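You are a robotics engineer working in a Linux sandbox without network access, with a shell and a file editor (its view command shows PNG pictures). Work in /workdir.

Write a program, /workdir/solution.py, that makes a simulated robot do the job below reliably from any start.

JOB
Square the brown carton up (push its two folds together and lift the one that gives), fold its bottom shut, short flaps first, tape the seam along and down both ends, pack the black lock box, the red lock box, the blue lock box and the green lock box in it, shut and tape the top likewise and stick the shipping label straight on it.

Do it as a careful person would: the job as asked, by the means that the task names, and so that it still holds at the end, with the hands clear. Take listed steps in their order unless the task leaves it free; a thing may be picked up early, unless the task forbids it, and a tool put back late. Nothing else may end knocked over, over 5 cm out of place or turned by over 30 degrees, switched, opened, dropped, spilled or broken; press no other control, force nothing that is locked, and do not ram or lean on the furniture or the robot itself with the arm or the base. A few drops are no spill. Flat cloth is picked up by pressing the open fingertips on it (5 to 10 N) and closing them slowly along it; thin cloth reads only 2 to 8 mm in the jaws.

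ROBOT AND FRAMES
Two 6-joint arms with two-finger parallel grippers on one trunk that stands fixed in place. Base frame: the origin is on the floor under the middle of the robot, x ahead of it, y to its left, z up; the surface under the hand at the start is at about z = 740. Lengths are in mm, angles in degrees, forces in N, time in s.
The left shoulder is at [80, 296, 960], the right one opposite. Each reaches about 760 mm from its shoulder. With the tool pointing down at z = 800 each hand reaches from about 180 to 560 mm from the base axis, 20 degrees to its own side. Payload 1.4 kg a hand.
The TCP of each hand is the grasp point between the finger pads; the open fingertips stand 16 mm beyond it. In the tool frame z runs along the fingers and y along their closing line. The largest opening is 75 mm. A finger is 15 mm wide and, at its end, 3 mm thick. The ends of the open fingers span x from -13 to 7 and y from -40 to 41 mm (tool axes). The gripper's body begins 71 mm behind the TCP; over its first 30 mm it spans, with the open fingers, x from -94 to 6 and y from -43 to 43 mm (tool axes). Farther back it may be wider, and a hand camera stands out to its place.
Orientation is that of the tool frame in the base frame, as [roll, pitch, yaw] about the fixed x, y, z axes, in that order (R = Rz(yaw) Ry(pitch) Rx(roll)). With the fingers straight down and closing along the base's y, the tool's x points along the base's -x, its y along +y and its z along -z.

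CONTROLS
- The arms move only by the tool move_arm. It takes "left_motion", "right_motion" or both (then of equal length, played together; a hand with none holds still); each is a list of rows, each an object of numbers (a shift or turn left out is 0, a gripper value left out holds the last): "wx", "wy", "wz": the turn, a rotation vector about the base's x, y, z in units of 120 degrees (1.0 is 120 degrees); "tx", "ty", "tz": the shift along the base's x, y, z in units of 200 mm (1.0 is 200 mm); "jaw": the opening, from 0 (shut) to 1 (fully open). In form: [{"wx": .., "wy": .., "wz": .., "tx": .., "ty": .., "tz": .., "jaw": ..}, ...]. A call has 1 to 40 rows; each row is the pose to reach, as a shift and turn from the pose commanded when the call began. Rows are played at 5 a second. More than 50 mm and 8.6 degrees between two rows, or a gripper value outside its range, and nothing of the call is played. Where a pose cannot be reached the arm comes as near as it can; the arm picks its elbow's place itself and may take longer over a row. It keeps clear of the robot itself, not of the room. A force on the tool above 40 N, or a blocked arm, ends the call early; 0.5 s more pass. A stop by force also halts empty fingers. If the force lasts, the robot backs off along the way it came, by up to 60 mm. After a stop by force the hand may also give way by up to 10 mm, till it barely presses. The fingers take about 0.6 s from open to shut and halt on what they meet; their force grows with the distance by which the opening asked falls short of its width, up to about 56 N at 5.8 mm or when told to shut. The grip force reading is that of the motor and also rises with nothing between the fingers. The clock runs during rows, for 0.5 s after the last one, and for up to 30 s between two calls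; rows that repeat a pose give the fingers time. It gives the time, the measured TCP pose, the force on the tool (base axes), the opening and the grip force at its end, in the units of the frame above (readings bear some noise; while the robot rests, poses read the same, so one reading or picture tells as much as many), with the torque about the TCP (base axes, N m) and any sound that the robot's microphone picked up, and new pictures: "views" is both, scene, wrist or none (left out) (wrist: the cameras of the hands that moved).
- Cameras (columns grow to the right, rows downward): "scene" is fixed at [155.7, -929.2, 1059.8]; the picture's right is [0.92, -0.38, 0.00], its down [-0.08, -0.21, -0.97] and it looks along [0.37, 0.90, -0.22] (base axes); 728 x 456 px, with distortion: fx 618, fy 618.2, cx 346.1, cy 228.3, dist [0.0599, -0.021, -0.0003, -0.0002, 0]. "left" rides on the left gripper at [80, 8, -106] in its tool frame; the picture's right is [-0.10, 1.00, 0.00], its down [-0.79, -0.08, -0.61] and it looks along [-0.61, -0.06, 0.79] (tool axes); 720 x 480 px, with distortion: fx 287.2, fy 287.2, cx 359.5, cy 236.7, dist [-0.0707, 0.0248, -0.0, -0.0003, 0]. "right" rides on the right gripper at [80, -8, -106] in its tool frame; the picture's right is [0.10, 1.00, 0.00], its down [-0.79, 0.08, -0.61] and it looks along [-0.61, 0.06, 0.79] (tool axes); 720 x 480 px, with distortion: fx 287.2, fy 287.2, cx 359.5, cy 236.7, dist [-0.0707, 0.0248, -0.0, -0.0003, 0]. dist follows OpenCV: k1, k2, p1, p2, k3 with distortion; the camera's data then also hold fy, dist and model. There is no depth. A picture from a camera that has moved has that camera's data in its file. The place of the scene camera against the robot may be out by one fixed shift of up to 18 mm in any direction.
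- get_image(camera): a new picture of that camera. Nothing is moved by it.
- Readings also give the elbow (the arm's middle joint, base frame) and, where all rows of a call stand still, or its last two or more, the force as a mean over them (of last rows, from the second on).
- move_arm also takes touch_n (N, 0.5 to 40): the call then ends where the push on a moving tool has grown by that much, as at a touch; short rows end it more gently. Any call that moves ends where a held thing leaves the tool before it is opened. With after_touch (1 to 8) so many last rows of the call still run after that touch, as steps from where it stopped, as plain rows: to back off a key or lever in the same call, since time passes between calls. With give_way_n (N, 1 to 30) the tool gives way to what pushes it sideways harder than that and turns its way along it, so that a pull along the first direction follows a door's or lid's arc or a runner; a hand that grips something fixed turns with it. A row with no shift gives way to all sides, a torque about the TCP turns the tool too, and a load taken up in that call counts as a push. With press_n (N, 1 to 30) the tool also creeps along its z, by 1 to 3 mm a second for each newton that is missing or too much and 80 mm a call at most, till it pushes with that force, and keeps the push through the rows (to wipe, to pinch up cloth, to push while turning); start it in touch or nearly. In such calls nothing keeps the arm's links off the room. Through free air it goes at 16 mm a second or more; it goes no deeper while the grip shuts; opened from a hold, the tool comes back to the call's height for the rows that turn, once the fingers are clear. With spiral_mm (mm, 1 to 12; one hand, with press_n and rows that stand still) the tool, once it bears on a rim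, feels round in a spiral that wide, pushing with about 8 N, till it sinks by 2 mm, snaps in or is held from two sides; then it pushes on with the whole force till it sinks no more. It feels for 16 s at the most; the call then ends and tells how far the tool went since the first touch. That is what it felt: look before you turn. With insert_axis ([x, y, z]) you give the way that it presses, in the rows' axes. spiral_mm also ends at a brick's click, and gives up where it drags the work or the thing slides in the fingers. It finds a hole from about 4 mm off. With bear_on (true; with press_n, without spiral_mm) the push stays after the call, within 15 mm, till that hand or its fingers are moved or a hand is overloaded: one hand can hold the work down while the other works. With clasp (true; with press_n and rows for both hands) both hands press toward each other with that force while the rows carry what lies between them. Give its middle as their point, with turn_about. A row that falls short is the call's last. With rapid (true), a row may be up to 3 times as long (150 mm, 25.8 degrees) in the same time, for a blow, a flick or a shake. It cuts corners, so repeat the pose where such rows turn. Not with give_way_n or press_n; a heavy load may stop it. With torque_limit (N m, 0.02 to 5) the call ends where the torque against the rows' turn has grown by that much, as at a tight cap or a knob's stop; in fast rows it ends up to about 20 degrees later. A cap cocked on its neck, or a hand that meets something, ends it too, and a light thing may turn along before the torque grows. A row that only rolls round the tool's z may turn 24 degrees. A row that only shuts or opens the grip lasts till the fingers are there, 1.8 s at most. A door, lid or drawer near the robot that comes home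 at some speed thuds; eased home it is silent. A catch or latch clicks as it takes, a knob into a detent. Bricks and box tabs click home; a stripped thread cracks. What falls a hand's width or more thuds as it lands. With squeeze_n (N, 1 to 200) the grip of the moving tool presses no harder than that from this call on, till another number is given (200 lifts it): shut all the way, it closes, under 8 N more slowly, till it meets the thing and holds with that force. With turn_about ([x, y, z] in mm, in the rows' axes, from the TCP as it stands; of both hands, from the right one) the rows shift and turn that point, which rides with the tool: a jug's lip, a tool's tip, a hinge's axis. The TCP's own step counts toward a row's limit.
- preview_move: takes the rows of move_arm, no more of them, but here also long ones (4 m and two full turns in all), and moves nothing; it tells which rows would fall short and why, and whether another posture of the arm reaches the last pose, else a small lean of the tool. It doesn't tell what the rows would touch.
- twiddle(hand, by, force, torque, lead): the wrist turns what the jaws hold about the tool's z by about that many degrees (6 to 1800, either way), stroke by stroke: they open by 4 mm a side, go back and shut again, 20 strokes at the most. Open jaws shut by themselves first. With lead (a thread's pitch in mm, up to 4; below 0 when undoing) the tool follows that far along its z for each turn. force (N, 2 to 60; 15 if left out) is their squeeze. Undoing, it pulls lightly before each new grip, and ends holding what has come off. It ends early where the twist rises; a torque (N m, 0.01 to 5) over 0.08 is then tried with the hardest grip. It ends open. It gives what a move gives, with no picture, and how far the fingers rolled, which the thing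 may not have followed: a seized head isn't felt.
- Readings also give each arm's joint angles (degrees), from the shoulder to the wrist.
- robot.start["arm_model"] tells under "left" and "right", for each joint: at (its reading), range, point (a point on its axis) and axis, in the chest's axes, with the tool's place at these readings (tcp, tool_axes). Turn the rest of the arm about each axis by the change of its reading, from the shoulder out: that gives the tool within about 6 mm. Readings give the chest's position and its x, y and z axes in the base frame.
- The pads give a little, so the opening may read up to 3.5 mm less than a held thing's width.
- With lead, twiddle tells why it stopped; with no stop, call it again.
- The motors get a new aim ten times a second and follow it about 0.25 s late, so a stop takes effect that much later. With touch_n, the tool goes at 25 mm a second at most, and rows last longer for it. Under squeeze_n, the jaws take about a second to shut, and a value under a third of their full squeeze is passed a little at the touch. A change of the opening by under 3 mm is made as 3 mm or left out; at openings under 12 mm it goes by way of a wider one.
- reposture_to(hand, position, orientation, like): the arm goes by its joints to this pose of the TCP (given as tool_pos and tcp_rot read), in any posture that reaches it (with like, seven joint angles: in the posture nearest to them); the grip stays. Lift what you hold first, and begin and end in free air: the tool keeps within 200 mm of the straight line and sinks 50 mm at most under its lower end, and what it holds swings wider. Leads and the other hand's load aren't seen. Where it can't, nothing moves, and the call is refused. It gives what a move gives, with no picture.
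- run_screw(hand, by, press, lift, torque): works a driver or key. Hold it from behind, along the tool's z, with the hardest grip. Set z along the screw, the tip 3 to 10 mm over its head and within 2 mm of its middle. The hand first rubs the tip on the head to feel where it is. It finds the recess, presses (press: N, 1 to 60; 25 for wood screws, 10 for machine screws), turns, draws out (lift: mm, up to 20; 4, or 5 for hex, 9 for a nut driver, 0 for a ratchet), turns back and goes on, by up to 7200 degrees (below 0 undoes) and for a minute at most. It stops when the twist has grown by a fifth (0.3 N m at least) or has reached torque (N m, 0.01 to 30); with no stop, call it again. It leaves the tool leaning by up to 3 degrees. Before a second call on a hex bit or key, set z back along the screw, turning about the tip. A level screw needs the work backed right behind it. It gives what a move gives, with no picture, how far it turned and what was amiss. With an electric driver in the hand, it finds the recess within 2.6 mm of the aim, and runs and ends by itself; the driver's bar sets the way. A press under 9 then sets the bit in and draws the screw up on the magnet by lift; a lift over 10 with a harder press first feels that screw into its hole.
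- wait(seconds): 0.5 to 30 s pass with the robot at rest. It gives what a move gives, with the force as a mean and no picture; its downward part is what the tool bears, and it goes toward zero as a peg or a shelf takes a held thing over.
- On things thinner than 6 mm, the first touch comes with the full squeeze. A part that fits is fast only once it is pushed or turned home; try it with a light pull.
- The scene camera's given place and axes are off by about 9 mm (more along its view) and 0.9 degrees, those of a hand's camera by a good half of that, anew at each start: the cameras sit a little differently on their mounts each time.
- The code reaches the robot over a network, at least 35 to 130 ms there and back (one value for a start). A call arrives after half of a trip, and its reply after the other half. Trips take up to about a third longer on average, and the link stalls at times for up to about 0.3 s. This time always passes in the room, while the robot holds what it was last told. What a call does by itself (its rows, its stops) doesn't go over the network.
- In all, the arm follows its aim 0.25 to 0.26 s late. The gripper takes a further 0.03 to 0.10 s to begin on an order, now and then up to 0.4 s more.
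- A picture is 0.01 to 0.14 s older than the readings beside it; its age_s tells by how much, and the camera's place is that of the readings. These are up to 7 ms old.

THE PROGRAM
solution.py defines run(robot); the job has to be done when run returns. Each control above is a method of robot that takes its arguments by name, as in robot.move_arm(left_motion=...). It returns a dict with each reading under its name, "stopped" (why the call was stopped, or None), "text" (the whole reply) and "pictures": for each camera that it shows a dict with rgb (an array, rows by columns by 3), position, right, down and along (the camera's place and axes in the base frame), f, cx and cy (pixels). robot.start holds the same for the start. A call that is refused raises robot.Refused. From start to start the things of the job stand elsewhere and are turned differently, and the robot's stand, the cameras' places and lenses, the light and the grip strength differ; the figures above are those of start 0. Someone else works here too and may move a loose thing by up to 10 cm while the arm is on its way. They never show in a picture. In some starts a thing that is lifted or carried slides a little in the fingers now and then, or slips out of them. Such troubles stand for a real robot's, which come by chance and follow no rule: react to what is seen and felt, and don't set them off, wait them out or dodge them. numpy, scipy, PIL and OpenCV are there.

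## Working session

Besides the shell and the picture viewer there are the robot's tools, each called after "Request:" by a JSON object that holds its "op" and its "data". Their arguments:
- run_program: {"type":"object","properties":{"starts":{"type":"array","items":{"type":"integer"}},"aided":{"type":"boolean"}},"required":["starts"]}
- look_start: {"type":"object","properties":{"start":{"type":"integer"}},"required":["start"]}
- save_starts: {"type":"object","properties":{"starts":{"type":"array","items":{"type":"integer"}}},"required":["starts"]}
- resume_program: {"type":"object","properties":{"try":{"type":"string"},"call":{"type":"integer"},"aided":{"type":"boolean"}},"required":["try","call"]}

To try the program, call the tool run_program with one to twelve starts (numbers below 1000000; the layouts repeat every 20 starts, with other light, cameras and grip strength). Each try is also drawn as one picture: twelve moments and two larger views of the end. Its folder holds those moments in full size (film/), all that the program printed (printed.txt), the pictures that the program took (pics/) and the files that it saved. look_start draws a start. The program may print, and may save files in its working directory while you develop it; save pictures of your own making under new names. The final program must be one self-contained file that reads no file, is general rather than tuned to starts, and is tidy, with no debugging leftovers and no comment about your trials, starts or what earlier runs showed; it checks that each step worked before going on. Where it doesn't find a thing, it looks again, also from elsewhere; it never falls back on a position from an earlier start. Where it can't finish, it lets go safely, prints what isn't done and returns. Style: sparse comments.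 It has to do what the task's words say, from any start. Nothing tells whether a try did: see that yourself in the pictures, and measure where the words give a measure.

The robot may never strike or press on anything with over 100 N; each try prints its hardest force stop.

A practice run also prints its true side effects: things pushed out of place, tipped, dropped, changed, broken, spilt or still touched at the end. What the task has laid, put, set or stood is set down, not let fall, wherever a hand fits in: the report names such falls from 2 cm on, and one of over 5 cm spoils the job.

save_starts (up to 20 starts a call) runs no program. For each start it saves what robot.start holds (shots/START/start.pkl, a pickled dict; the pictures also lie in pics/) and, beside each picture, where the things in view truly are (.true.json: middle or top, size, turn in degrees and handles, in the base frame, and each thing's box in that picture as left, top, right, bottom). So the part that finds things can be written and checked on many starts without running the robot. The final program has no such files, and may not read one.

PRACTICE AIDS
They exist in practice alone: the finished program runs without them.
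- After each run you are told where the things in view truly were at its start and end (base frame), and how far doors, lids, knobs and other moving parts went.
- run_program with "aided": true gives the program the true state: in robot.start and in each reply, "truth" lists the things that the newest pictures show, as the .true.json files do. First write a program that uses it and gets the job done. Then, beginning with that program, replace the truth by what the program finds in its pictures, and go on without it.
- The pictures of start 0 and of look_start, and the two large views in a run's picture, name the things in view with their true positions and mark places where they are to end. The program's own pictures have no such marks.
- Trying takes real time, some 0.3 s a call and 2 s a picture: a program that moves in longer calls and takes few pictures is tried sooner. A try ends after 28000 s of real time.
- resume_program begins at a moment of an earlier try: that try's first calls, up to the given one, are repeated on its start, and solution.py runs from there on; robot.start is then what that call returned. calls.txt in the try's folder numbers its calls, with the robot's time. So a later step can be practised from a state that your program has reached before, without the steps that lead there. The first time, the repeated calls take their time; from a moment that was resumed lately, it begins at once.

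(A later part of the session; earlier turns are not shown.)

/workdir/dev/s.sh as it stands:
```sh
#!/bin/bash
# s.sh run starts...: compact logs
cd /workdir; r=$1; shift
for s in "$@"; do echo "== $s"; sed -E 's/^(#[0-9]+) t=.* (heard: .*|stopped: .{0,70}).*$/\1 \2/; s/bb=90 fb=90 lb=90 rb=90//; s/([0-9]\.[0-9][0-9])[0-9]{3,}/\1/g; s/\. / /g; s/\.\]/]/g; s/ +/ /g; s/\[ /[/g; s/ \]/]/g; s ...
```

```bash
cd /workdir/dev; W=170 ./s.sh 070 5 | grep -v "in hand\|^ box\|^ found.*\(blue\|green\)\|heard: rip"
```

```text
== 5
move blue left 26.54 0 [385 90 160]
slot blue 13.2 [4.2 7.5 11.3 34 54 20 90] [-15.3 -0 20] [0 -16 -0]
 stays [2 -0.6 0.1] 0.83 961
 found 246 carton [431.4 -140.9 787.5] 38.7 shear -2.6 [-2 -1 1 -1] [(0.83, 961)] err [2.1 -2.9 0.2 0.8]
 K [426.1 -136.9 787.3] yaw 37.5 bb=90 lb=90 rb=90 rw=92
 K [426.1 -136.9 787.3] yaw 37.5 bb=90 lb=90 rb=90 rw=92
 found 252 carton [431.2 -141.4 787.5] 39.6 shear -3.3 [-2 -1 -0 -0] [(0.81, 3164)] err [2.1 -3.2 0.4 1.8]
 K [425.9 -136.9 787.1] yaw 37.4 bb=90 lb=90 rw=92
 inside 253 black [(1.0, 95), (0.74, 193), (1.0, 95), (0.72, 68), (0.33, 68)]
 inside 253 blue [(1.0, 260)]
 inside 253 red [(1.0, 100)]
 inside 254 black [(0.98, 191)]
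 inside 254 red [(0.99, 212)]
 packed black [-44.9 49 -0.5] true (array([-47.8, 50 , 0.9]), 765.0, 0)
 packed red [-42.9 -54.7 3.2] true (array([-43.5, -58.6, 4.9]), 765.0, 0)
 packed blue [37.8 52.8 -2.9] true (array([35.6, 50.8, -1.1]), 765.0, 0)
unseen set()
move green left 29.91 0 [385 90 -20]
slot green 13.1 [4.1 7.5 20.1 34 -54 20 -90] [-14.7 0 20] [0 -16 0]
 stays [-1 1.8 -0.3] 0.81 846
 found 270 carton [431.2 -141.4 787.5] 39.6 shear -3.3 [-2 -1 -0 -0] [(0.81, 846)] err [1.9 -3.3 0.4 1.9]
 K [426.1 -136.9 787.1] yaw 37.3 bb=90 rw=92
 K [426.1 -136.9 787.1] yaw 37.3 bb=90 rw=92
 found 276 carton [431.2 -140.8 787.5] 38.5 shear -2.9 [-3 -2 1 -0] [(0.85, 3100)] err [2.1 -2.7 0.4 0.7]
 K [425.9 -136.9 787.1] yaw 37.4 bb=90 lb=90 rw=92
 inside 277 black [(1.0, 100)]
 inside 277 green [(1.0, 220)]
 inside 277 blue [(1.0, 260)]
 inside 277 red [(1.0, 105)]
 inside 278 black [(0.96, 192)]
 packed black [-46.3 45.8 0.3] true (array([-47.4, 49.9, 0.9]), 765.0, 0)
 packed red [-42.5 -57 4.1] true (array([-43 , -58.8, 4.9]), 765.0, 0)
 packed blue [37.6 51.4 -2] true (array([36 , 50.7, -1.1]), 765.0, 0)
 packed green [37.4 -49.4 3.6] true (array([37.2, -50.5, 4.9]), 765.0, 0)
unseen set()
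short 34.68 [30 0 180 0] [20 30 300 0.5]
 stays [4.1 7.9 5.1] 0.74 1739
 found 280 carton [430.9 -140.5 787.5] 39.1 shear -3.0 [-2 -2 1 -0] [(0.81, 3088)] err [1.6 -2.4 0.2 1.2]
 K [426.1 -136.9 787.3] yaw 37.5 bb=90 lb=90 rb=90 rw=92
 284 20 [0.6 -1.1 -0.3] [1 -5.6 2.2] [2.9 -3.3 -1.6] [-3 4.1 -1.9] K [426.1 -136.9 787.3] yaw 37.5 bb=90 lb=90 lt=25 rb=90 rt=16 rw=92
 285 35 [2.8 -1.9 0.2] [-3 -7.2 1.1] [2.3 -2.4 -2.1] [-2.7 3.8 -2] K [426.1 -136.9 787.3] yaw 37.5 bb=90 lb=90 lt=38 rb=90 rt=30 rw=92
 286 50 [3.5 -2.4 1.1] [-5.3 -8 1.3] [1.8 -1.6 -2.7] [-2.7 3.3 -3] K [426.1 -136.9 787.3] yaw 37.5 bb=90 lb=90 lt=52 rb=90 rt=48 rw=92
 287 70 [4.5 -2.7 -2.4] [-8.5 -8.6 -1.1] [1.4 -1.1 -3.8] [-1.8 2.4 -3.5] K [426.1 -136.9 787.3] yaw 37.5 bb=90 lb=90 lt=69 rb=90 rt=67 rw=92
 288 90 [4.6 -2.6 -5.6] [-10.2 -7.8 -4.8] [1.6 -1.5 -4.7] [-1.2 1.7 -3.6] K [426.1 -136.9 787.3] yaw 37.5 bb=90 lb=90 lt=90 rb=90 rt=87 rw=92
 289 105 [3.7 -2.4 -4.3] [-10.5 -7.8 -6] [0.8 -0.5 -4.1] [-0.8 1.4 -4.2] K [426.1 -136.9 787.3] yaw 37.5 bb=90 lb=90 lt=108 rb=90 rt=106 rw=92
 290 118 [-0.2 -0.8 -1.8] [-10.5 -6.3 -9.4] [-0.3 0.6 -2.9] [-0.2 1.1 -5.5] K [426.1 -136.9 787.3] yaw 37.5 bb=90 lb=90 lt=120 rb=90 rt=119 rw=92
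 found 293 carton [431 -140.3 787.5] 39.3 shear -2.8 [-2 68 -0 71] [(0.87, 3349)] err [1.6 -2.3 0.3 1.5]
 K [426.2 -136.8 787.2] yaw 37.3 bb=90 lt=68 rb=90 rt=68 rw=92
43.78 0 [1 90 70 90] [-10 -90 -10 -10]
 stays [1.2 1.2 -0.4] 0.9 2278
 found 294 carton [431 -140.3 787.5] 39.3 shear -2.8 [-2 68 -0 71] [(0.9, 2278)] err [1.5 -2.1 0.3 1.7]
 K [426.3 -137 787.2] yaw 37.1 bb=90 fb=90 lt=68 rt=68 rw=92
 296 foot [-0.5 -0 -3.8] K [426.7 -136.4 787.2] yaw 37.0 bb=90 fb=90 lt=96 rt=94 rw=92
 299 turned K [426.5 -136.5 787.2] yaw 37.5 bb=90 fb=90 ft=50 lt=85 rt=89 rw=92
last 35.33 [50 -90 40] [30 0 240 0] 0
 303 15 lag 1 r 60 7.0 [430.6 -141 39.4] [-3.4 -5.2 -3.5] [5.5 5.2 -3.7] K [426.8 -137 787.2] yaw 37.6 bb=90 bt=13 fb=90 ft=51 lt=86 rt=89 rw=92
 304 30 lag 8 r 58 7.2 [433.4 -137.1 40.4] [-1.9 -6.3 -3.9] [6 6.3 -6.9] K [432 -132.5 787.2] yaw 40.0 bb=90 bt=19 fb=90 ft=52 lt=86 rt=88 rw=92
 305 30 lag 5 r 57 8.5 [433.6 -136.9 40.4] [-2.9 -7.1 -3.9] [6.5 6.9 -7.1] K [432.5 -132.5 787.2] yaw 40.3 bb=90 bt=22 fb=90 ft=52 lt=86 rt=88 rw=92
 306 44 lag 7 r 57 9.3 [433.8 -136.6 40.3] [-3 -6.4 -3.8] [6.3 7.1 -10] K [434.1 -131.5 787.2] yaw 41.0 bb=90 bt=33 fb=90 ft=52 lt=87 rt=88 rw=91
 307 58 lag -3 r 59 10.4 [435.1 -136 40.5] [-2.5 -5.6 -4] [4.3 2.7 -8.3] K [438 -129.7 787.2] yaw 42.9 bb=90 bt=57 fb=90 ft=52 lt=88 rt=88 rw=91
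 308 74 lag -5 r 60 9.9 [434.4 -136.1 40.2] [-1.4 -2.9 -3.6] [2.3 -2.1 -6] K [438 -129.7 787.2] yaw 42.9 bb=90 bt=78 fb=90 ft=52 lt=89 rt=89 rw=91
 309 90 lag 1 r 58 9.1 [434.8 -136.1 40.3] [0.5 -1.1 -3.7] [2 -3.8 -9.2] K [438 -129.7 787.2] yaw 42.9 bb=90 bt=90 fb=90 ft=52 lt=90 rt=90 rw=91
 313 let go K [439.5 -131.3 787.2] yaw 42.6 bb=90 bt=90 fb=90 ft=27 lt=90 rt=90 rw=91
 316 [-1.5 -2.7 -3.4] K [439.5 -131.5 787.2] yaw 42.6 bb=90 bt=90 fb=90 ft=45 lt=90 rt=90 rw=91
 317 [-2.8 -2.2 -5.5] K [439.5 -131.5 787.2] yaw 42.6 bb=90 bt=90 fb=90 ft=60 lt=90 rt=90 rw=91
 318 [-2.2 -0.2 -5] K [439.5 -131.5 787.2] yaw 42.6 bb=90 bt=90 fb=90 ft=86 lt=90 rt=90 rw=91
 320 held [1.5 -1 -16.8] K [439.5 -131.5 787.2] yaw 42.6 bb=90 bt=90 fb=90 ft=90 lt=90 rt=90 rw=91
 found 321 carton [443.7 -133.6 787.5] 44.5 shear -2.1 [90 90 90 90] [(0.98, 1252)] err [1.2 -1 0.4 1.3]
 K [439.3 -131.5 787.1] yaw 42.7 bb=90 bt=90 ft=90 lt=90 rt=90 rw=91
 stays [-6 -2.1 0.1] 0.9 651
 found 322 gun [542.8 -420.4 55.4] [(0.9, 651)] err [0.3 2.9 0.9] 
 gun 325 21.9 ('err', array([-5.8, 2.1, 2.9]), -0.3, 1) F [0.2 0.2 -0.1]
 327 -138 -62 0 F [-0.3 -0.8 -0.6] err [8.5 3.3 -4.7] bias [0 0 -4.5] trim [-5.1 -2 2.8] slid -2.0 K [439.3 -131.5 787.1] yaw 42.7 bb=90 bt=90 ft=90 lt=90 rt=90 rw=91
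 328 -127 -62 0 F [1.2 -1.1 -1.2] err [4.5 4 -2.2] bias [4.5 0 -4.5] trim [-5.1 -4.4 4.1] slid -2.5 K [439.3 -131.5 787.1] yaw 42.7 bb=90 bt=90 ft=90 lt=90 rt=90 rw=91
 329 -125 -62 0 F [5.7 -1.8 -1] err [0.2 5 -2.4] bias [4.7 0 -4.5] trim [-5.1 -7.4 5.6] slid -6.0 K [439.3 -131.5 787.1] yaw 42.7 bb=90 bt=90 ft=90 lt=90 rt=90 rw=91
 330 -125 -45 0 F [5.4 -1.8 -0.3] err [-0 4.5 -4.6] bias [4.7 0 -4.5] trim [-5.1 -10 8.4] slid -6.0 K [439.3 -131.4 787.1] yaw 42.7 bb=90 bt=90 ft=90 lt=90 rt=90 rw=91
 331 -125 -28 0 F [5.5 -1.3 -0.3] err [-0.6 1 -2.5] bias [4.1 0 -4.5] trim [-5.1 -10.6 9.9] slid -6.1 K [439.3 -131.1 787.1] yaw 42.6 bb=90 bt=90 ft=90 lt=90 rt=90 rw=91
 332 -125 -11 0 F [5.4 -1.5 -0.3] err [0.1 0.9 -1.7] bias [4.1 0 -4.5] trim [-5.1 -11.1 10.9] slid -6.1 K [439.3 -131.1 787.1] yaw 42.6 bb=90 bt=90 ft=90 lt=90 rt=90 rw=9
 333 -126 -10 1 F [-0.2 -1.2 -0.8] err [-1.3 -3.5 2.7] bias [4.1 0 -4.5] trim [-4.4 -9 9.3] slid -4.2 K [439.3 -131.1 787.1] yaw 42.6 bb=90 bt=90 ft=90 lt=90 rt=90 rw=91
 334 -124 20 2 F [-0.4 -0.5 0.1] err [2.1 -3.7 2.6] bias [4.1 0 -4.5] trim [-5.6 -6.8 7.7] slid -4.2 K [439.3 -131.1 787.1] yaw 42.6 bb=90 bt=90 ft=90 lt=90 rt=90 rw=91
 335 -100 20 4 F [-0.2 -0.7 -0.7] err [-1.4 -2.8 3.6] bias [4.1 0 -4.5] trim [-4.8 -5.1 5.5] slid -3.8 K [439.3 -131.1 787.1] yaw 42.6 bb=90 bt=90 ft=90 lt=90 rt=90 rw=91
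 336 -98 13 5 F [-0.1 -1 -2.3] err [0.3 3.8 -5.7] bias [4.1 0 -10] trim [-5 -7.4 5.5] slid -3.8 K [439.3 -131.1 787.1] yaw 42.6 bb=90 bt=90 ft=90 lt=90 rt=90 rw=91
gaps [97.5 77.3 56.2 44.3 33.2 -3.2 -54.2 -66.5 -70.3]
 337 -98 12 5 F [0.1 0.1 -5.6] err [-7.1 -6.2 1.1] bias [4.1 0 -8.9] trim [-0.7 -3.7 5.5] slid -3.7 K [439.3 -131.1 787.1] yaw 42.6 bb=90 bt=90 ft=90 lt=90 rt=90 rw=91
 338 -75 12 7 F [0.7 -0.3 -5.4] err [-11.8 -0 0.5] bias [4.1 0 -8.4] trim [6.4 -3.6 5.5] slid -3.7 K [439.3 -131.1 787.1] yaw 42.6 bb=90 bt=90 ft=90 lt=90 rt=90 rw=91
 339 -50 12 8 F [0.7 -0.2 -5.3] err [-4.4 1.8 -0.1] bias [4.1 0 -8.5] trim [9 -4.7 5.5] slid -3.6 K [439.3 -131.1 787.1] yaw 42.6 bb=90 bt=90 ft=90 lt=90 rt=90 rw=91
 340 -35 12 9 F [0.8 -0.1 -5] err [-1.9 0.3 -0] bias [4.1 0 -8.5] trim [10.2 -4.9 5.5] slid -3.6 K [439.3 -131.1 787.1] yaw 42.6 bb=90 bt=90 ft=90 lt=90 rt=90 rw=91
 341 -20 12 10 F [0.6 -0.2 -5.3] err [0.8 0.2 0.2] bias [4.1 0 -8.4] trim [9.7 -5 5.5] slid -3.0 K [439.3 -131.1 787.1] yaw 42.6 bb=90 bt=90 ft=90 lt=90 rt=90 rw=91
steady 12.72 11.0 65 250 40 300
 345 steady [0.1 0.2 -14.5] [65.6 -51.8 3] K [439.3 -131.1 787.1] yaw 42.6 bb=90 bt=90 ft=90 lt=90 rt=90 rw=91
 346 10 12 17 F [0.6 -0.1 -5.1] err [3.4 1.9 0.1] bias [4.1 0 -8.2] trim [7.6 -6.2 5.5] slid -2.9 K [439.3 -131.1 787.1] yaw 42.6 bb=90 bt=90 ft=90 lt=90 rt=90 rw=91
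 347 40 12 24 F [0.6 0.4 -4.3] err [3.9 1.9 0.1] bias [4.1 0 -8.1] trim [5.3 -7.3 5.5] slid -2.8 K [439.3 -131.1 787.1] yaw 42.6 bb=90 bt=90 ft=90 lt=90 rt=90 rw=91
 348 70 12 32 F [0.7 0.3 -4.4] err [1.5 1.2 0.5] bias [4.1 0 -7.5] trim [4.4 -8.1 5.5] slid -2.8 K [439.3 -131.1 787.1] yaw 42.6 bb=90 bt=90 ft=90 lt=90 rt=90 rw=91
 349 96 12 38 F [1.1 0.8 -3.7] err [0.6 -0.8 -0.3] bias [4.1 0 -7.8] trim [4 -7.6 5.5] slid -2.8 K [439.3 -131.1 787.1] yaw 42.6 bb=90 bt=90 ft=90 lt=90 rt=90 rw=91
#350 t=836.9 (630) | l [436.2 -53.1 838.2] err [-1.6 -1 3.2] F [0.2 0.1 -19] w 0.0 right hand out of reach, approached as far as the arm can: row 1 (row 1: the arm would 
FAILED an arm fell short of its aim
```

```bash
cd /workdir; tail -30 runs/070_start5/out.txt | cut -c1-600; wc -l dev/*.py | tail -70
```

```text
     331 -125 -28 0 F [ 5.5 -1.3 -0.3] err [-0.6  1.  -2.5] bias [ 4.1  0.  -4.5] trim [ -5.1 -10.6   9.9] slid -6.1 K [ 439.3 -131.1  787.1] yaw 42.6 bb=90 bt=90 ft=90 lt=90 rt=90 rw=91
#332 t=804.6 (518) | l [ 412.1 -111.8  838.7] err [ 2.  -4.9  2.3] F [  1.3  -0.6 -16.6] w 39.9 | r [ 532.  -224.7  817.8] err [-11.8  -4.3 -11.6] F [-2.7  4.9 -0.3] w 21.9 heard: rip
     332 -125 -11 0 F [ 5.4 -1.5 -0.3] err [ 0.1  0.9 -1.7] bias [ 4.1  0.  -4.5] trim [ -5.1 -11.1  10.9] slid -6.1 K [ 439.3 -131.1  787.1] yaw 42.6 bb=90 bt=90 ft=90 lt=90 rt=90 rw=91
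     333 -126 -10 1 F [-0.2 -1.2 -0.8] err [-1.3 -3.5  2.7] bias [ 4.1  0.  -4.5] trim [-4.4 -9.   9.3] slid -4.2 K [ 439.3 -131.1  787.1] yaw 42.6 bb=90 bt=90 ft=90 lt=90 rt=90 rw=91
     334 -124 20 2 F [-0.4 -0.5  0.1] err [ 2.1 -3.7  2.6] bias [ 4.1  0.  -4.5] trim [-5.6 -6.8  7.7] slid -4.2 K [ 439.3 -131.1  787.1] yaw 42.6 bb=90 bt=90 ft=90 lt=90 rt=90 rw=91
     335 -100 20 4 F [-0.2 -0.7 -0.7] err [-1.4 -2.8  3.6] bias [ 4.1  0.  -4.5] trim [-4.8 -5.1  5.5] slid -3.8 K [ 439.3 -131.1  787.1] yaw 42.6 bb=90 bt=90 ft=90 lt=90 rt=90 rw=91
#336 t=811.1 (541) | l [ 409.6 -111.1  838.8] err [-0.3 -4.3  2.7] F [ -0.7   1.5 -17.7] w 39.9 | r [ 509.3 -205.8  837.8] err [ -9.8  -2.6 -11.3] F [ 0.8  0.6 -2.3] w 21.9 heard: rip
     336 -98 13 5 F [-0.1 -1.  -2.3] err [ 0.3  3.8 -5.7] bias [  4.1   0.  -10. ] trim [-5.  -7.4  5.5] slid -3.8 K [ 439.3 -131.1  787.1] yaw 42.6 bb=90 bt=90 ft=90 lt=90 rt=90 rw=91
gaps [ 97.5  77.3  56.2  44.3  33.2  -3.2 -54.2 -66.5 -70.3]
     337 -98 12 5 F [ 0.1  0.1 -5.6] err [-7.1 -6.2  1.1] bias [ 4.1  0.  -8.9] trim [-0.7 -3.7  5.5] slid -3.7 K [ 439.3 -131.1  787.1] yaw 42.6 bb=90 bt=90 ft=90 lt=90 rt=90 rw=91
#338 t=814.1 (551) | l [ 409.6 -110.9  838.8] err [-0.3 -4.3  2.7] F [ -0.6   1.3 -17.8] w 39.9 | r [ 504.3 -195.2  838.6] err [  5.2 -10.5  -5.1] F [-0.3  0.7 -5.4] w 21.9 heard: rip
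     338 -75 12 7 F [ 0.7 -0.3 -5.4] err [-11.8  -0.    0.5] bias [ 4.1  0.  -8.4] trim [ 6.4 -3.6  5.5] slid -3.7 K [ 439.3 -131.1  787.1] yaw 42.6 bb=90 bt=90 ft=90 lt=90 rt=90 rw=91
#339 t=816.0 (559) | l [ 409.6 -110.8  838.8] err [-0.2 -4.2  2.8] F [ -0.5   1.3 -17.9] w 39.9 | r [ 480.2 -173.3  838.5] err [  3.7 -11.5  -5.7] F [-0.4  0.7 -5.3] w 21.9 heard: rip
     339 -50 12 8 F [ 0.7 -0.2 -5.3] err [-4.4  1.8 -0.1] bias [ 4.1  0.  -8.5] trim [ 9.  -4.7  5.5] slid -3.6 K [ 439.3 -131.1  787.1] yaw 42.6 bb=90 bt=90 ft=90 lt=90 rt=90 rw=91
#340 t=817.4 (564) | l [ 409.6 -110.8  838.8] err [-0.2 -4.3  2.8] F [ -0.5   1.3 -17.8] w 39.9 | r [ 469.  -159.8  838.5] err [  4.1 -11.3  -5.6] F [-0.5  0.6 -5. ] w 21.9 heard: rip
     340 -35 12 9 F [ 0.8 -0.1 -5. ] err [-1.9  0.3 -0. ] bias [ 4.1  0.  -8.5] trim [10.2 -4.9  5.5] slid -3.6 K [ 439.3 -131.1  787.1] yaw 42.6 bb=90 bt=90 ft=90 lt=90 rt=90 rw=91
#341 t=818.8 (568) | l [ 409.1 -110.4  838.6] err [-0.7 -3.9  2.7] F [ -0.5   1.3 -18. ] w 39.9 | r [ 456.2 -146.6  838.6] err [ 2.5 -9.8 -5.4] F [-0.3  0.6 -5.3] w 21.9 heard: rip
     341 -20 12 10 F [ 0.6 -0.2 -5.3] err [0.8 0.2 0.2] bias [ 4.1  0.  -8.4] trim [ 9.7 -5.   5.5] slid -3.0 K [ 439.3 -131.1  787.1] yaw 42.6 bb=90 bt=90 ft=90 lt=90 rt=90 rw=91
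steady 12.721794467305926 11.0 65 250 40 300
     345 steady [  0.1   0.2 -14.5] [ 65.6 -51.8   3. ] K [ 439.3 -131.1  787.1] yaw 42.6 bb=90 bt=90 ft=90 lt=90 rt=90 rw=91
#346 t=828.9 (605) | l [436.2 -53.1 838.2] err [-1.7 -0.9  3.2] F [  0.1   0.2 -19. ] w 0.0 | r [ 432.1 -124.5  838.8] err [-0.6 -9.3 -5.4] F [-0.4  0.5 -5.1] w 21.9 heard: rip
     346 10 12 17 F [ 0.6 -0.1 -5.1] err [3.4 1.9 0.1] bias [ 4.1  0.  -8.2] trim [ 7.6 -6.2  5.5] slid -2.9 K [ 439.3 -131.1  787.1] yaw 42.6 bb=90 bt=90 ft=90 lt=90 rt=90 rw=91
#347 t=831.3 (613) | l [436.2 -53.1 838.2] err [-1.7 -0.9  3.2] F [  0.2   0.1 -19. ] w 0.0 | r [ 410.7 -102.8  838.9] err [-3.2 -8.3 -5.4] F [-0.7  0.2 -4.3] w 21.9 heard: rip
     347 40 12 24 F [ 0.6  0.4 -4.3] err [3.9 1.9 0.1] bias [ 4.1  0.  -8.1] trim [ 5.3 -7.3  5.5] slid -2.8 K [ 439.3 -131.1  787.1] yaw 42.6 bb=90 bt=90 ft=90 lt=90 rt=90 rw=91
#348 t=833.9 (621) | l [436.2 -53.1 838.2] err [-1.7 -0.9  3.2] F [  0.2   0.1 -19. ] w 0.0 | r [391.9 -82.6 839.5] err [-3.4 -8.7 -5. ] F [-0.7  0.3 -4.4] w 21.9 heard: rip, rip
     348 70 12 32 F [ 0.7  0.3 -4.4] err [1.5 1.2 0.5] bias [ 4.1  0.  -7.5] trim [ 4.4 -8.1  5.5] slid -2.8 K [ 439.3 -131.1  787.1] yaw 42.6 bb=90 bt=90 ft=90 lt=90 rt=90 rw=91
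#349 t=836.0 (628) | l [436.2 -53.1 838.2] err [-1.7 -1.   3.2] F [  0.2   0.1 -19. ] w 0.0 | r [375.6 -63.3 839.2] err [-2.6 -7.8 -5.8] F [-1.4  0.2 -3.7] w 21.9 heard: rip
     349 96 12 38 F [ 1.1  0.8 -3.7] err [ 0.6 -0.8 -0.3] bias [ 4.1  0.  -7.8] trim [ 4.  -7.6  5.5] slid -2.8 K [ 439.3 -131.1  787.1] yaw 42.6 bb=90 bt=90 ft=90 lt=90 rt=90 rw=91
#350 t=836.9 (630) | l [436.2 -53.1 838.2] err [-1.6 -1.   3.2] F [  0.2   0.1 -19. ] w 0.0 right hand out of reach, approached as far as the arm can: row 1 (row 1: the arm would meet the other arm; short by 10.0 mm and 2.0 degrees)
FAILED an arm fell short of its aim
    25 dev/e21.py
    23 dev/e22.py
    15 dev/e23.py
    13 dev/e24.py
    25 dev/e25.py
    32 dev/e26.py
    21 dev/e27.py
    25 dev/e28.py
    15 dev/e29.py
    19 dev/e3.py
    13 dev/e30.py
    12 dev/e31.py
    17 dev/e32.py
    16 dev/e33.py
    25 dev/e4.py
    14 dev/e40.py
    19 dev/e41.py
    25 dev/e42.py
    12 dev/e43.py
    27 dev/e44.py
    19 dev/e5.py
    36 dev/e6.py
    19 dev/e7.py
    27 dev/e8.py
    24 dev/e9.py
    26 dev/e_cal.py
     5 dev/ed.py
   219 dev/find.py
    55 dev/fit1.py
   180 dev/fold.py
   160 dev/fold_old.py
    18 dev/fr.py
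   160 dev/gun.py
   198 dev/job.py
    34 dev/job_clasp_old.py
    19 dev/kin0.py
    15 dev/kp.py
   105 dev/label.py
    24 dev/lay.py
     9 dev/lg.py
    83 dev/lib.py
    21 dev/mont.py
   297 dev/motion.py
   167 dev/motion_old.py
    18 dev/ov.py
    19 dev/p1.py
   177 dev/pack.py
    11 dev/pick_cal.py
    13 dev/pv.py
    27 dev/pv2.py
    28 dev/pv3.py
    15 dev/r1.py
    22 dev/r2.py
    22 dev/r3.py
     9 dev/r4.py
    10 dev/r5.py
    23 dev/r6.py
    24 dev/r7.py
   183 dev/rig.py
   170 dev/rig0.py
    36 dev/scan.py
    84 dev/sfm.py
   205 dev/sight.py
    50 dev/space.py
    23 dev/t_ik.py
    14 dev/t_sp.py
    22 dev/t_sp2.py
     9 dev/t_sv.py
   214 dev/vision.py
  4652 total
```

```bash
cd /workdir/dev; cat gun.py
```

```text
ROLLER, GUN_MASS = np.array([148., -53.5, 30.]), .44
TAPE_DEPTH = 62
WORK_GRIP = pose([-47, -19, 24], facing(0, 25, 0, 180))
GUN_BALLS = np.array([[35 + 38 * np.cos(a), 7 + 38 * np.sin(a), z, 18] for a in np.arange(0, 6.2, .63) for z in (17, 43)] +
                     [[x, -19, 29, 20] for x in (-135, -105, -75, -45)] +
                     [[x, y, z, 13] for x, y in ((148, -53.5), (126, -37), (104, -25)) for z in (13, 30, 47)])


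def gun_on(S, along, up, lean):
    """The gun with its roller's axle at a place over the seam S, leaning forward from the upright."""
    along, up, lean = np.broadcast_arrays(along, up, np.asarray(lean, float))
    return S @ pose(np.stack([along, 0 * along, up], -1), turn(Y, lean) @ np.array([[0, -1, 0], [0, 0, 1], [-1, 0, 0.]])) @ pose(-ROLLER)


def gun_ways(F, grip):
    T = F @ grip
    return np.stack([T @ pose(-65 * Z), T, shifted(T, 35 * Z)], -3)


class GunJob(Job):
    def hold_gun(self, grip):
        self.grip, arm = grip, self.right
        arm.hold(grip, GUN_BALLS, [20, -8, 28], GUN_MASS)
        arm.point = apply(inv(grip), ROLLER)

    def take_gun(self, grip):
        """False where the gun is no longer where it was, or is missed."""
        if not self.arrive({'right': gun_ways(self.gun, grip)[0]}, self.find_gun, jaw={'right': 50}):
            return False
        way = gun_ways(self.gun, grip)
        self.go(right=way[1], speed=70, hold=1)
        self.stay('right', jaw={'right': 0}, hold=4)
        if not 18 < self.right.width < 26:
            self.stay('right', jaw={'right': 50}, hold=2)
            self.go(right=way[0], speed=100)
            return False
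        self.hold_gun(grip)
        self.blocks = {name: b for name, b in self.blocks.items() if not name.startswith('gun')}
        self.go(right=way[2], speed=60, hold=1, views='wrist')
        self.show_gun()
        return True

    def lay_gun(self, F):
        arm, way = self.right, gun_ways(F, self.grip)
        self.travel(right=way[2], views='wrist')
        self.show_gun()
        self.go(right=way[1], speed=40)
        arm.drop()
        self.stay('right', hold=1)
        self.stay('right', jaw={'right': 50}, hold=2)
        self.put_gun(F)
        self.go(right=way[0], speed=100)
        self.find_gun()

    def gun_places(self):
        """Places at which the gun is out of the way and can be taken for work, best first."""
        x, y, yaw = combinations(np.arange(100, 561, 20), np.arange(-680, -329, 20), np.arange(-60, 121, 10))
        F = pose(np.c_[x, y, 0 * x + TABLE], turn(Z, yaw))
        P = apply(F[:, None], GUN_BALLS[::2, :3])
        room = np.min([block_gap(P, 18, *b) for name, b in {**self.blocks, 'zone': self.zone}.items() if not name.startswith(('gun', 'table'))], 0)
        usable = (room > 20) & (self.on_table(P[:, :10]).min(1) > 20) & (self.on_table(P).min(1) > -30)
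        F, bonus = F[usable], np.minimum(room, 70)[usable] / 10 - norm(F[usable, :3, 3] - self.home[:3, 3], axis=1) / 60
        return F[[i for score, i in self.ranked('right', gun_ways(F, WORK_GRIP), ('gun', 'table'), 50, bonus)]]

    def move_gun(self, places):
        x, tilt, roll = np.transpose([(-70, 0, 0), (-66, 15, 0), (-64, 30, 0), (-47, 25, 180), (-47, 10, 180), (-47, -5, 180), (-50, -20, 180)])
        grips = pose(np.c_[x, 0 * x - 19, 0 * x + 24], facing(0, tilt, 0, roll))
        for attempt in range(4):
            found = np.reshape(self.ranked('right', gun_ways(self.gun, grips), ('gun', 'table'), 50, -np.abs(tilt) / 10), (-1, 2))
            k, j = combinations(np.arange(len(found)), np.arange(len(places)))
            score, i = found[k, 0], found[k, 1].astype(int)
            best = len(k) and self.ranked('right', gun_ways(places[j], grips[i]), ('gun', 'table'), 50, score - j / 10, count=20)
            if not best:
                raise Failed('no way to move the tape gun')
            n = best[0][1]
            print('move gun', placing(places[j[n]]), x[i[n]], tilt[i[n]], roll[i[n]], best[0][0])
            if self.take_gun(grips[i[n]]):
                return self.lay_gun(places[j[n]])
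        raise Failed('the tape gun cannot be taken')

    def ready_gun(self):
        """Turns the gun on the table where the hand cannot take it for work as it lies."""
        found = self.ranked('right', gun_ways(self.gun, WORK_GRIP)[None], ('gun', 'table'), 50)
        if not found or found[0][0] < 4:
            self.move_gun(self.gun_places())

    def fetch_gun(self):
        for attempt in range(4):
            self.ready_gun()
            if self.take_gun(WORK_GRIP):
                return
        raise Failed('the tape gun cannot be taken')

    def roll(self, s, z, lean, force, give=0., speed=35, **options):
        """One step of the gun's roller round the carton. Contact shifts the surface's place by up to give, the readings correct the drift."""
        S, force, held = self.seam, np.asarray(force, float), self.left.tip
        change = np.abs(force - self.right.push @ S[:3, :3]) @ [1, 0, .5]
        self.go(left=self.left.goal, right=gun_on(S @ pose(self.bias + self.trim), s, z, lean) @ self.grip, speed=speed, spin=15, hold=1,
                rows=int(change), push={'right': S[:3, :3] @ force, 'left': -.75 * force[0] * S[:3, 0] - 18 * Z}, **options)
        self.seam = S @ pose((self.left.tip - held) @ S[:3, 0] * X)
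        err = apply(inv(self.seam), self.right.tip) - [s, 0, z] - self.bias
        if norm(err) < 25:
            self.bias = np.clip(self.bias + np.clip(err, -give, give) * (force != 0), -10, 10)
            self.trim = np.clip(self.trim - .6 * err * (force == 0), -12, 12)
        self.state(self.count, s, z, round(lean), 'F', self.right.exerted() @ S[:3, :3], 'err', err, 'bias', self.bias, 'trim', self.trim, 'slid', apply(inv(self.carton), self.seam[:3, 3])[1].round(1))
        return 'snap' in str(self.reply.get('heard'))

    def steady(self, rights):
        """The left fingertips press the carton down beside the seam, clear of these poses of the right hand."""
        along, azimuth, tilt, roll = combinations([65, 80], np.arange(220, 330, 15), [30, 40, 50, 60], np.arange(0, 360, 30))
        T = tip_at(apply(self.seam, np.c_[along, 0 * along - 53, 0 * along]), facing(azimuth, tilt, 0, roll))
        ways = shifted(T[:, None], np.array([30, 0])[:, None] * Z)
        score, i = np.array(self.ranked('left', ways, ('carton inside', 'carton flap', 'carton wall'), 0, -tilt / 10, count=400)).T
        i = i.astype(int)
        gap = np.min([self.arm_gap(T[i], right[None], (0, None)) for right in rights], 0)
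        k = np.argmax(np.minimum(gap, 12) + score / 3)
        print('steady', gap[k], score[k], along[i[k]], azimuth[i[k]], tilt[i[k]], roll[i[k]])
        self.go(left=shifted(self.left.goal, 25 * Z), push={'left': 0 * Z}, speed=50)
        self.travel(left=ways[i[k], 0], jaw={'left': 0})
        self.go(left=shifted(T[i[k]], 2 * Z), speed=50)
        self.go(left=T[i[k]], speed=5, push={'left': -14 * Z})
        self.state(self.count, 'steady', self.left.exerted(), apply(inv(self.seam), self.left.tip))

    def tape(self):
        """Up one end, along the seam and down the other end, where leaning back brings the blade onto the tape."""
        self.seam = self.carton @ pose((TALL / 2 + 2) * Z, turn(Z, 90))
        self.bias, self.trim = -4.5 * Z, np.zeros(3)
        self.travel(right=gun_on(self.seam, -160, -55, 0) @ self.grip)
        self.roll(-138, -TAPE_DEPTH, 0, 0 * X)
        self.roll(-127, -TAPE_DEPTH, 0, 1.5 * X, 8)
        for z, give in ((-TAPE_DEPTH, 3), (-45, 1), (-28, 1), (-11, 0)):
            self.roll(-125, z, 0, 5.5 * X, give)
        if apply(inv(self.seam), self.right.tip)[0] < -112:
            self.roll(-126, -10, 1, 0 * X)
            self.roll(-124, 20, 2, 0 * X)
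            self.roll(-100, 20, 4, 0 * X)
            self.roll(-98, 13, 5, -2 * Z, 8)
        stops = np.array([-98, -75, -50, -35, -20, 10, 40, 70, 96])
        leans = np.interp(stops, [-100, -20, 100], [5, 10, 39])
        gaps = self.arm_gap(self.left.goal[None], gun_on(self.seam, stops, 12, leans) @ self.grip)
        print('gaps', gaps)
        for k, (s, lean) in enumerate(zip(stops, leans)):
            if k == np.clip(np.argmax(gaps < 8), 3, 5):
                self.steady(gun_on(self.seam, [60, 105, 130, 125, 125, 128.], [12, 12, 12, -20, -62, -62.], [30, 40, 44, 47, 47, 36]) @ self.grip)
            self.roll(s, 12, lean, -6 * Z, 2)
        self.roll(108, 17, 42, 0 * X)
        self.roll(133, 14, 44, 0 * X)
        self.bias[0] = 0
        self.roll(135, -11, 46, 0 * X)
        self.roll(126, -11, 47, -1.5 * X, 8)
        for z in (-11, -28, -45, -TAPE_DEPTH):
            self.roll(125, z, 47, -6 * X, 2)
        for s, lean in ((125, 41), (126, 36), (128, 31)):
            if self.roll(s, -TAPE_DEPTH, lean, -5 * X):
                break
        self.roll(135, -TAPE_DEPTH, lean, 0 * X)
        self.go(right=gun_on(self.seam, [160, 160], [-55, 40], [38, 25]) @ self.grip)
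        self.go(left=self.above('left', 30), push={'left': 0 * Z}, speed=60)
```

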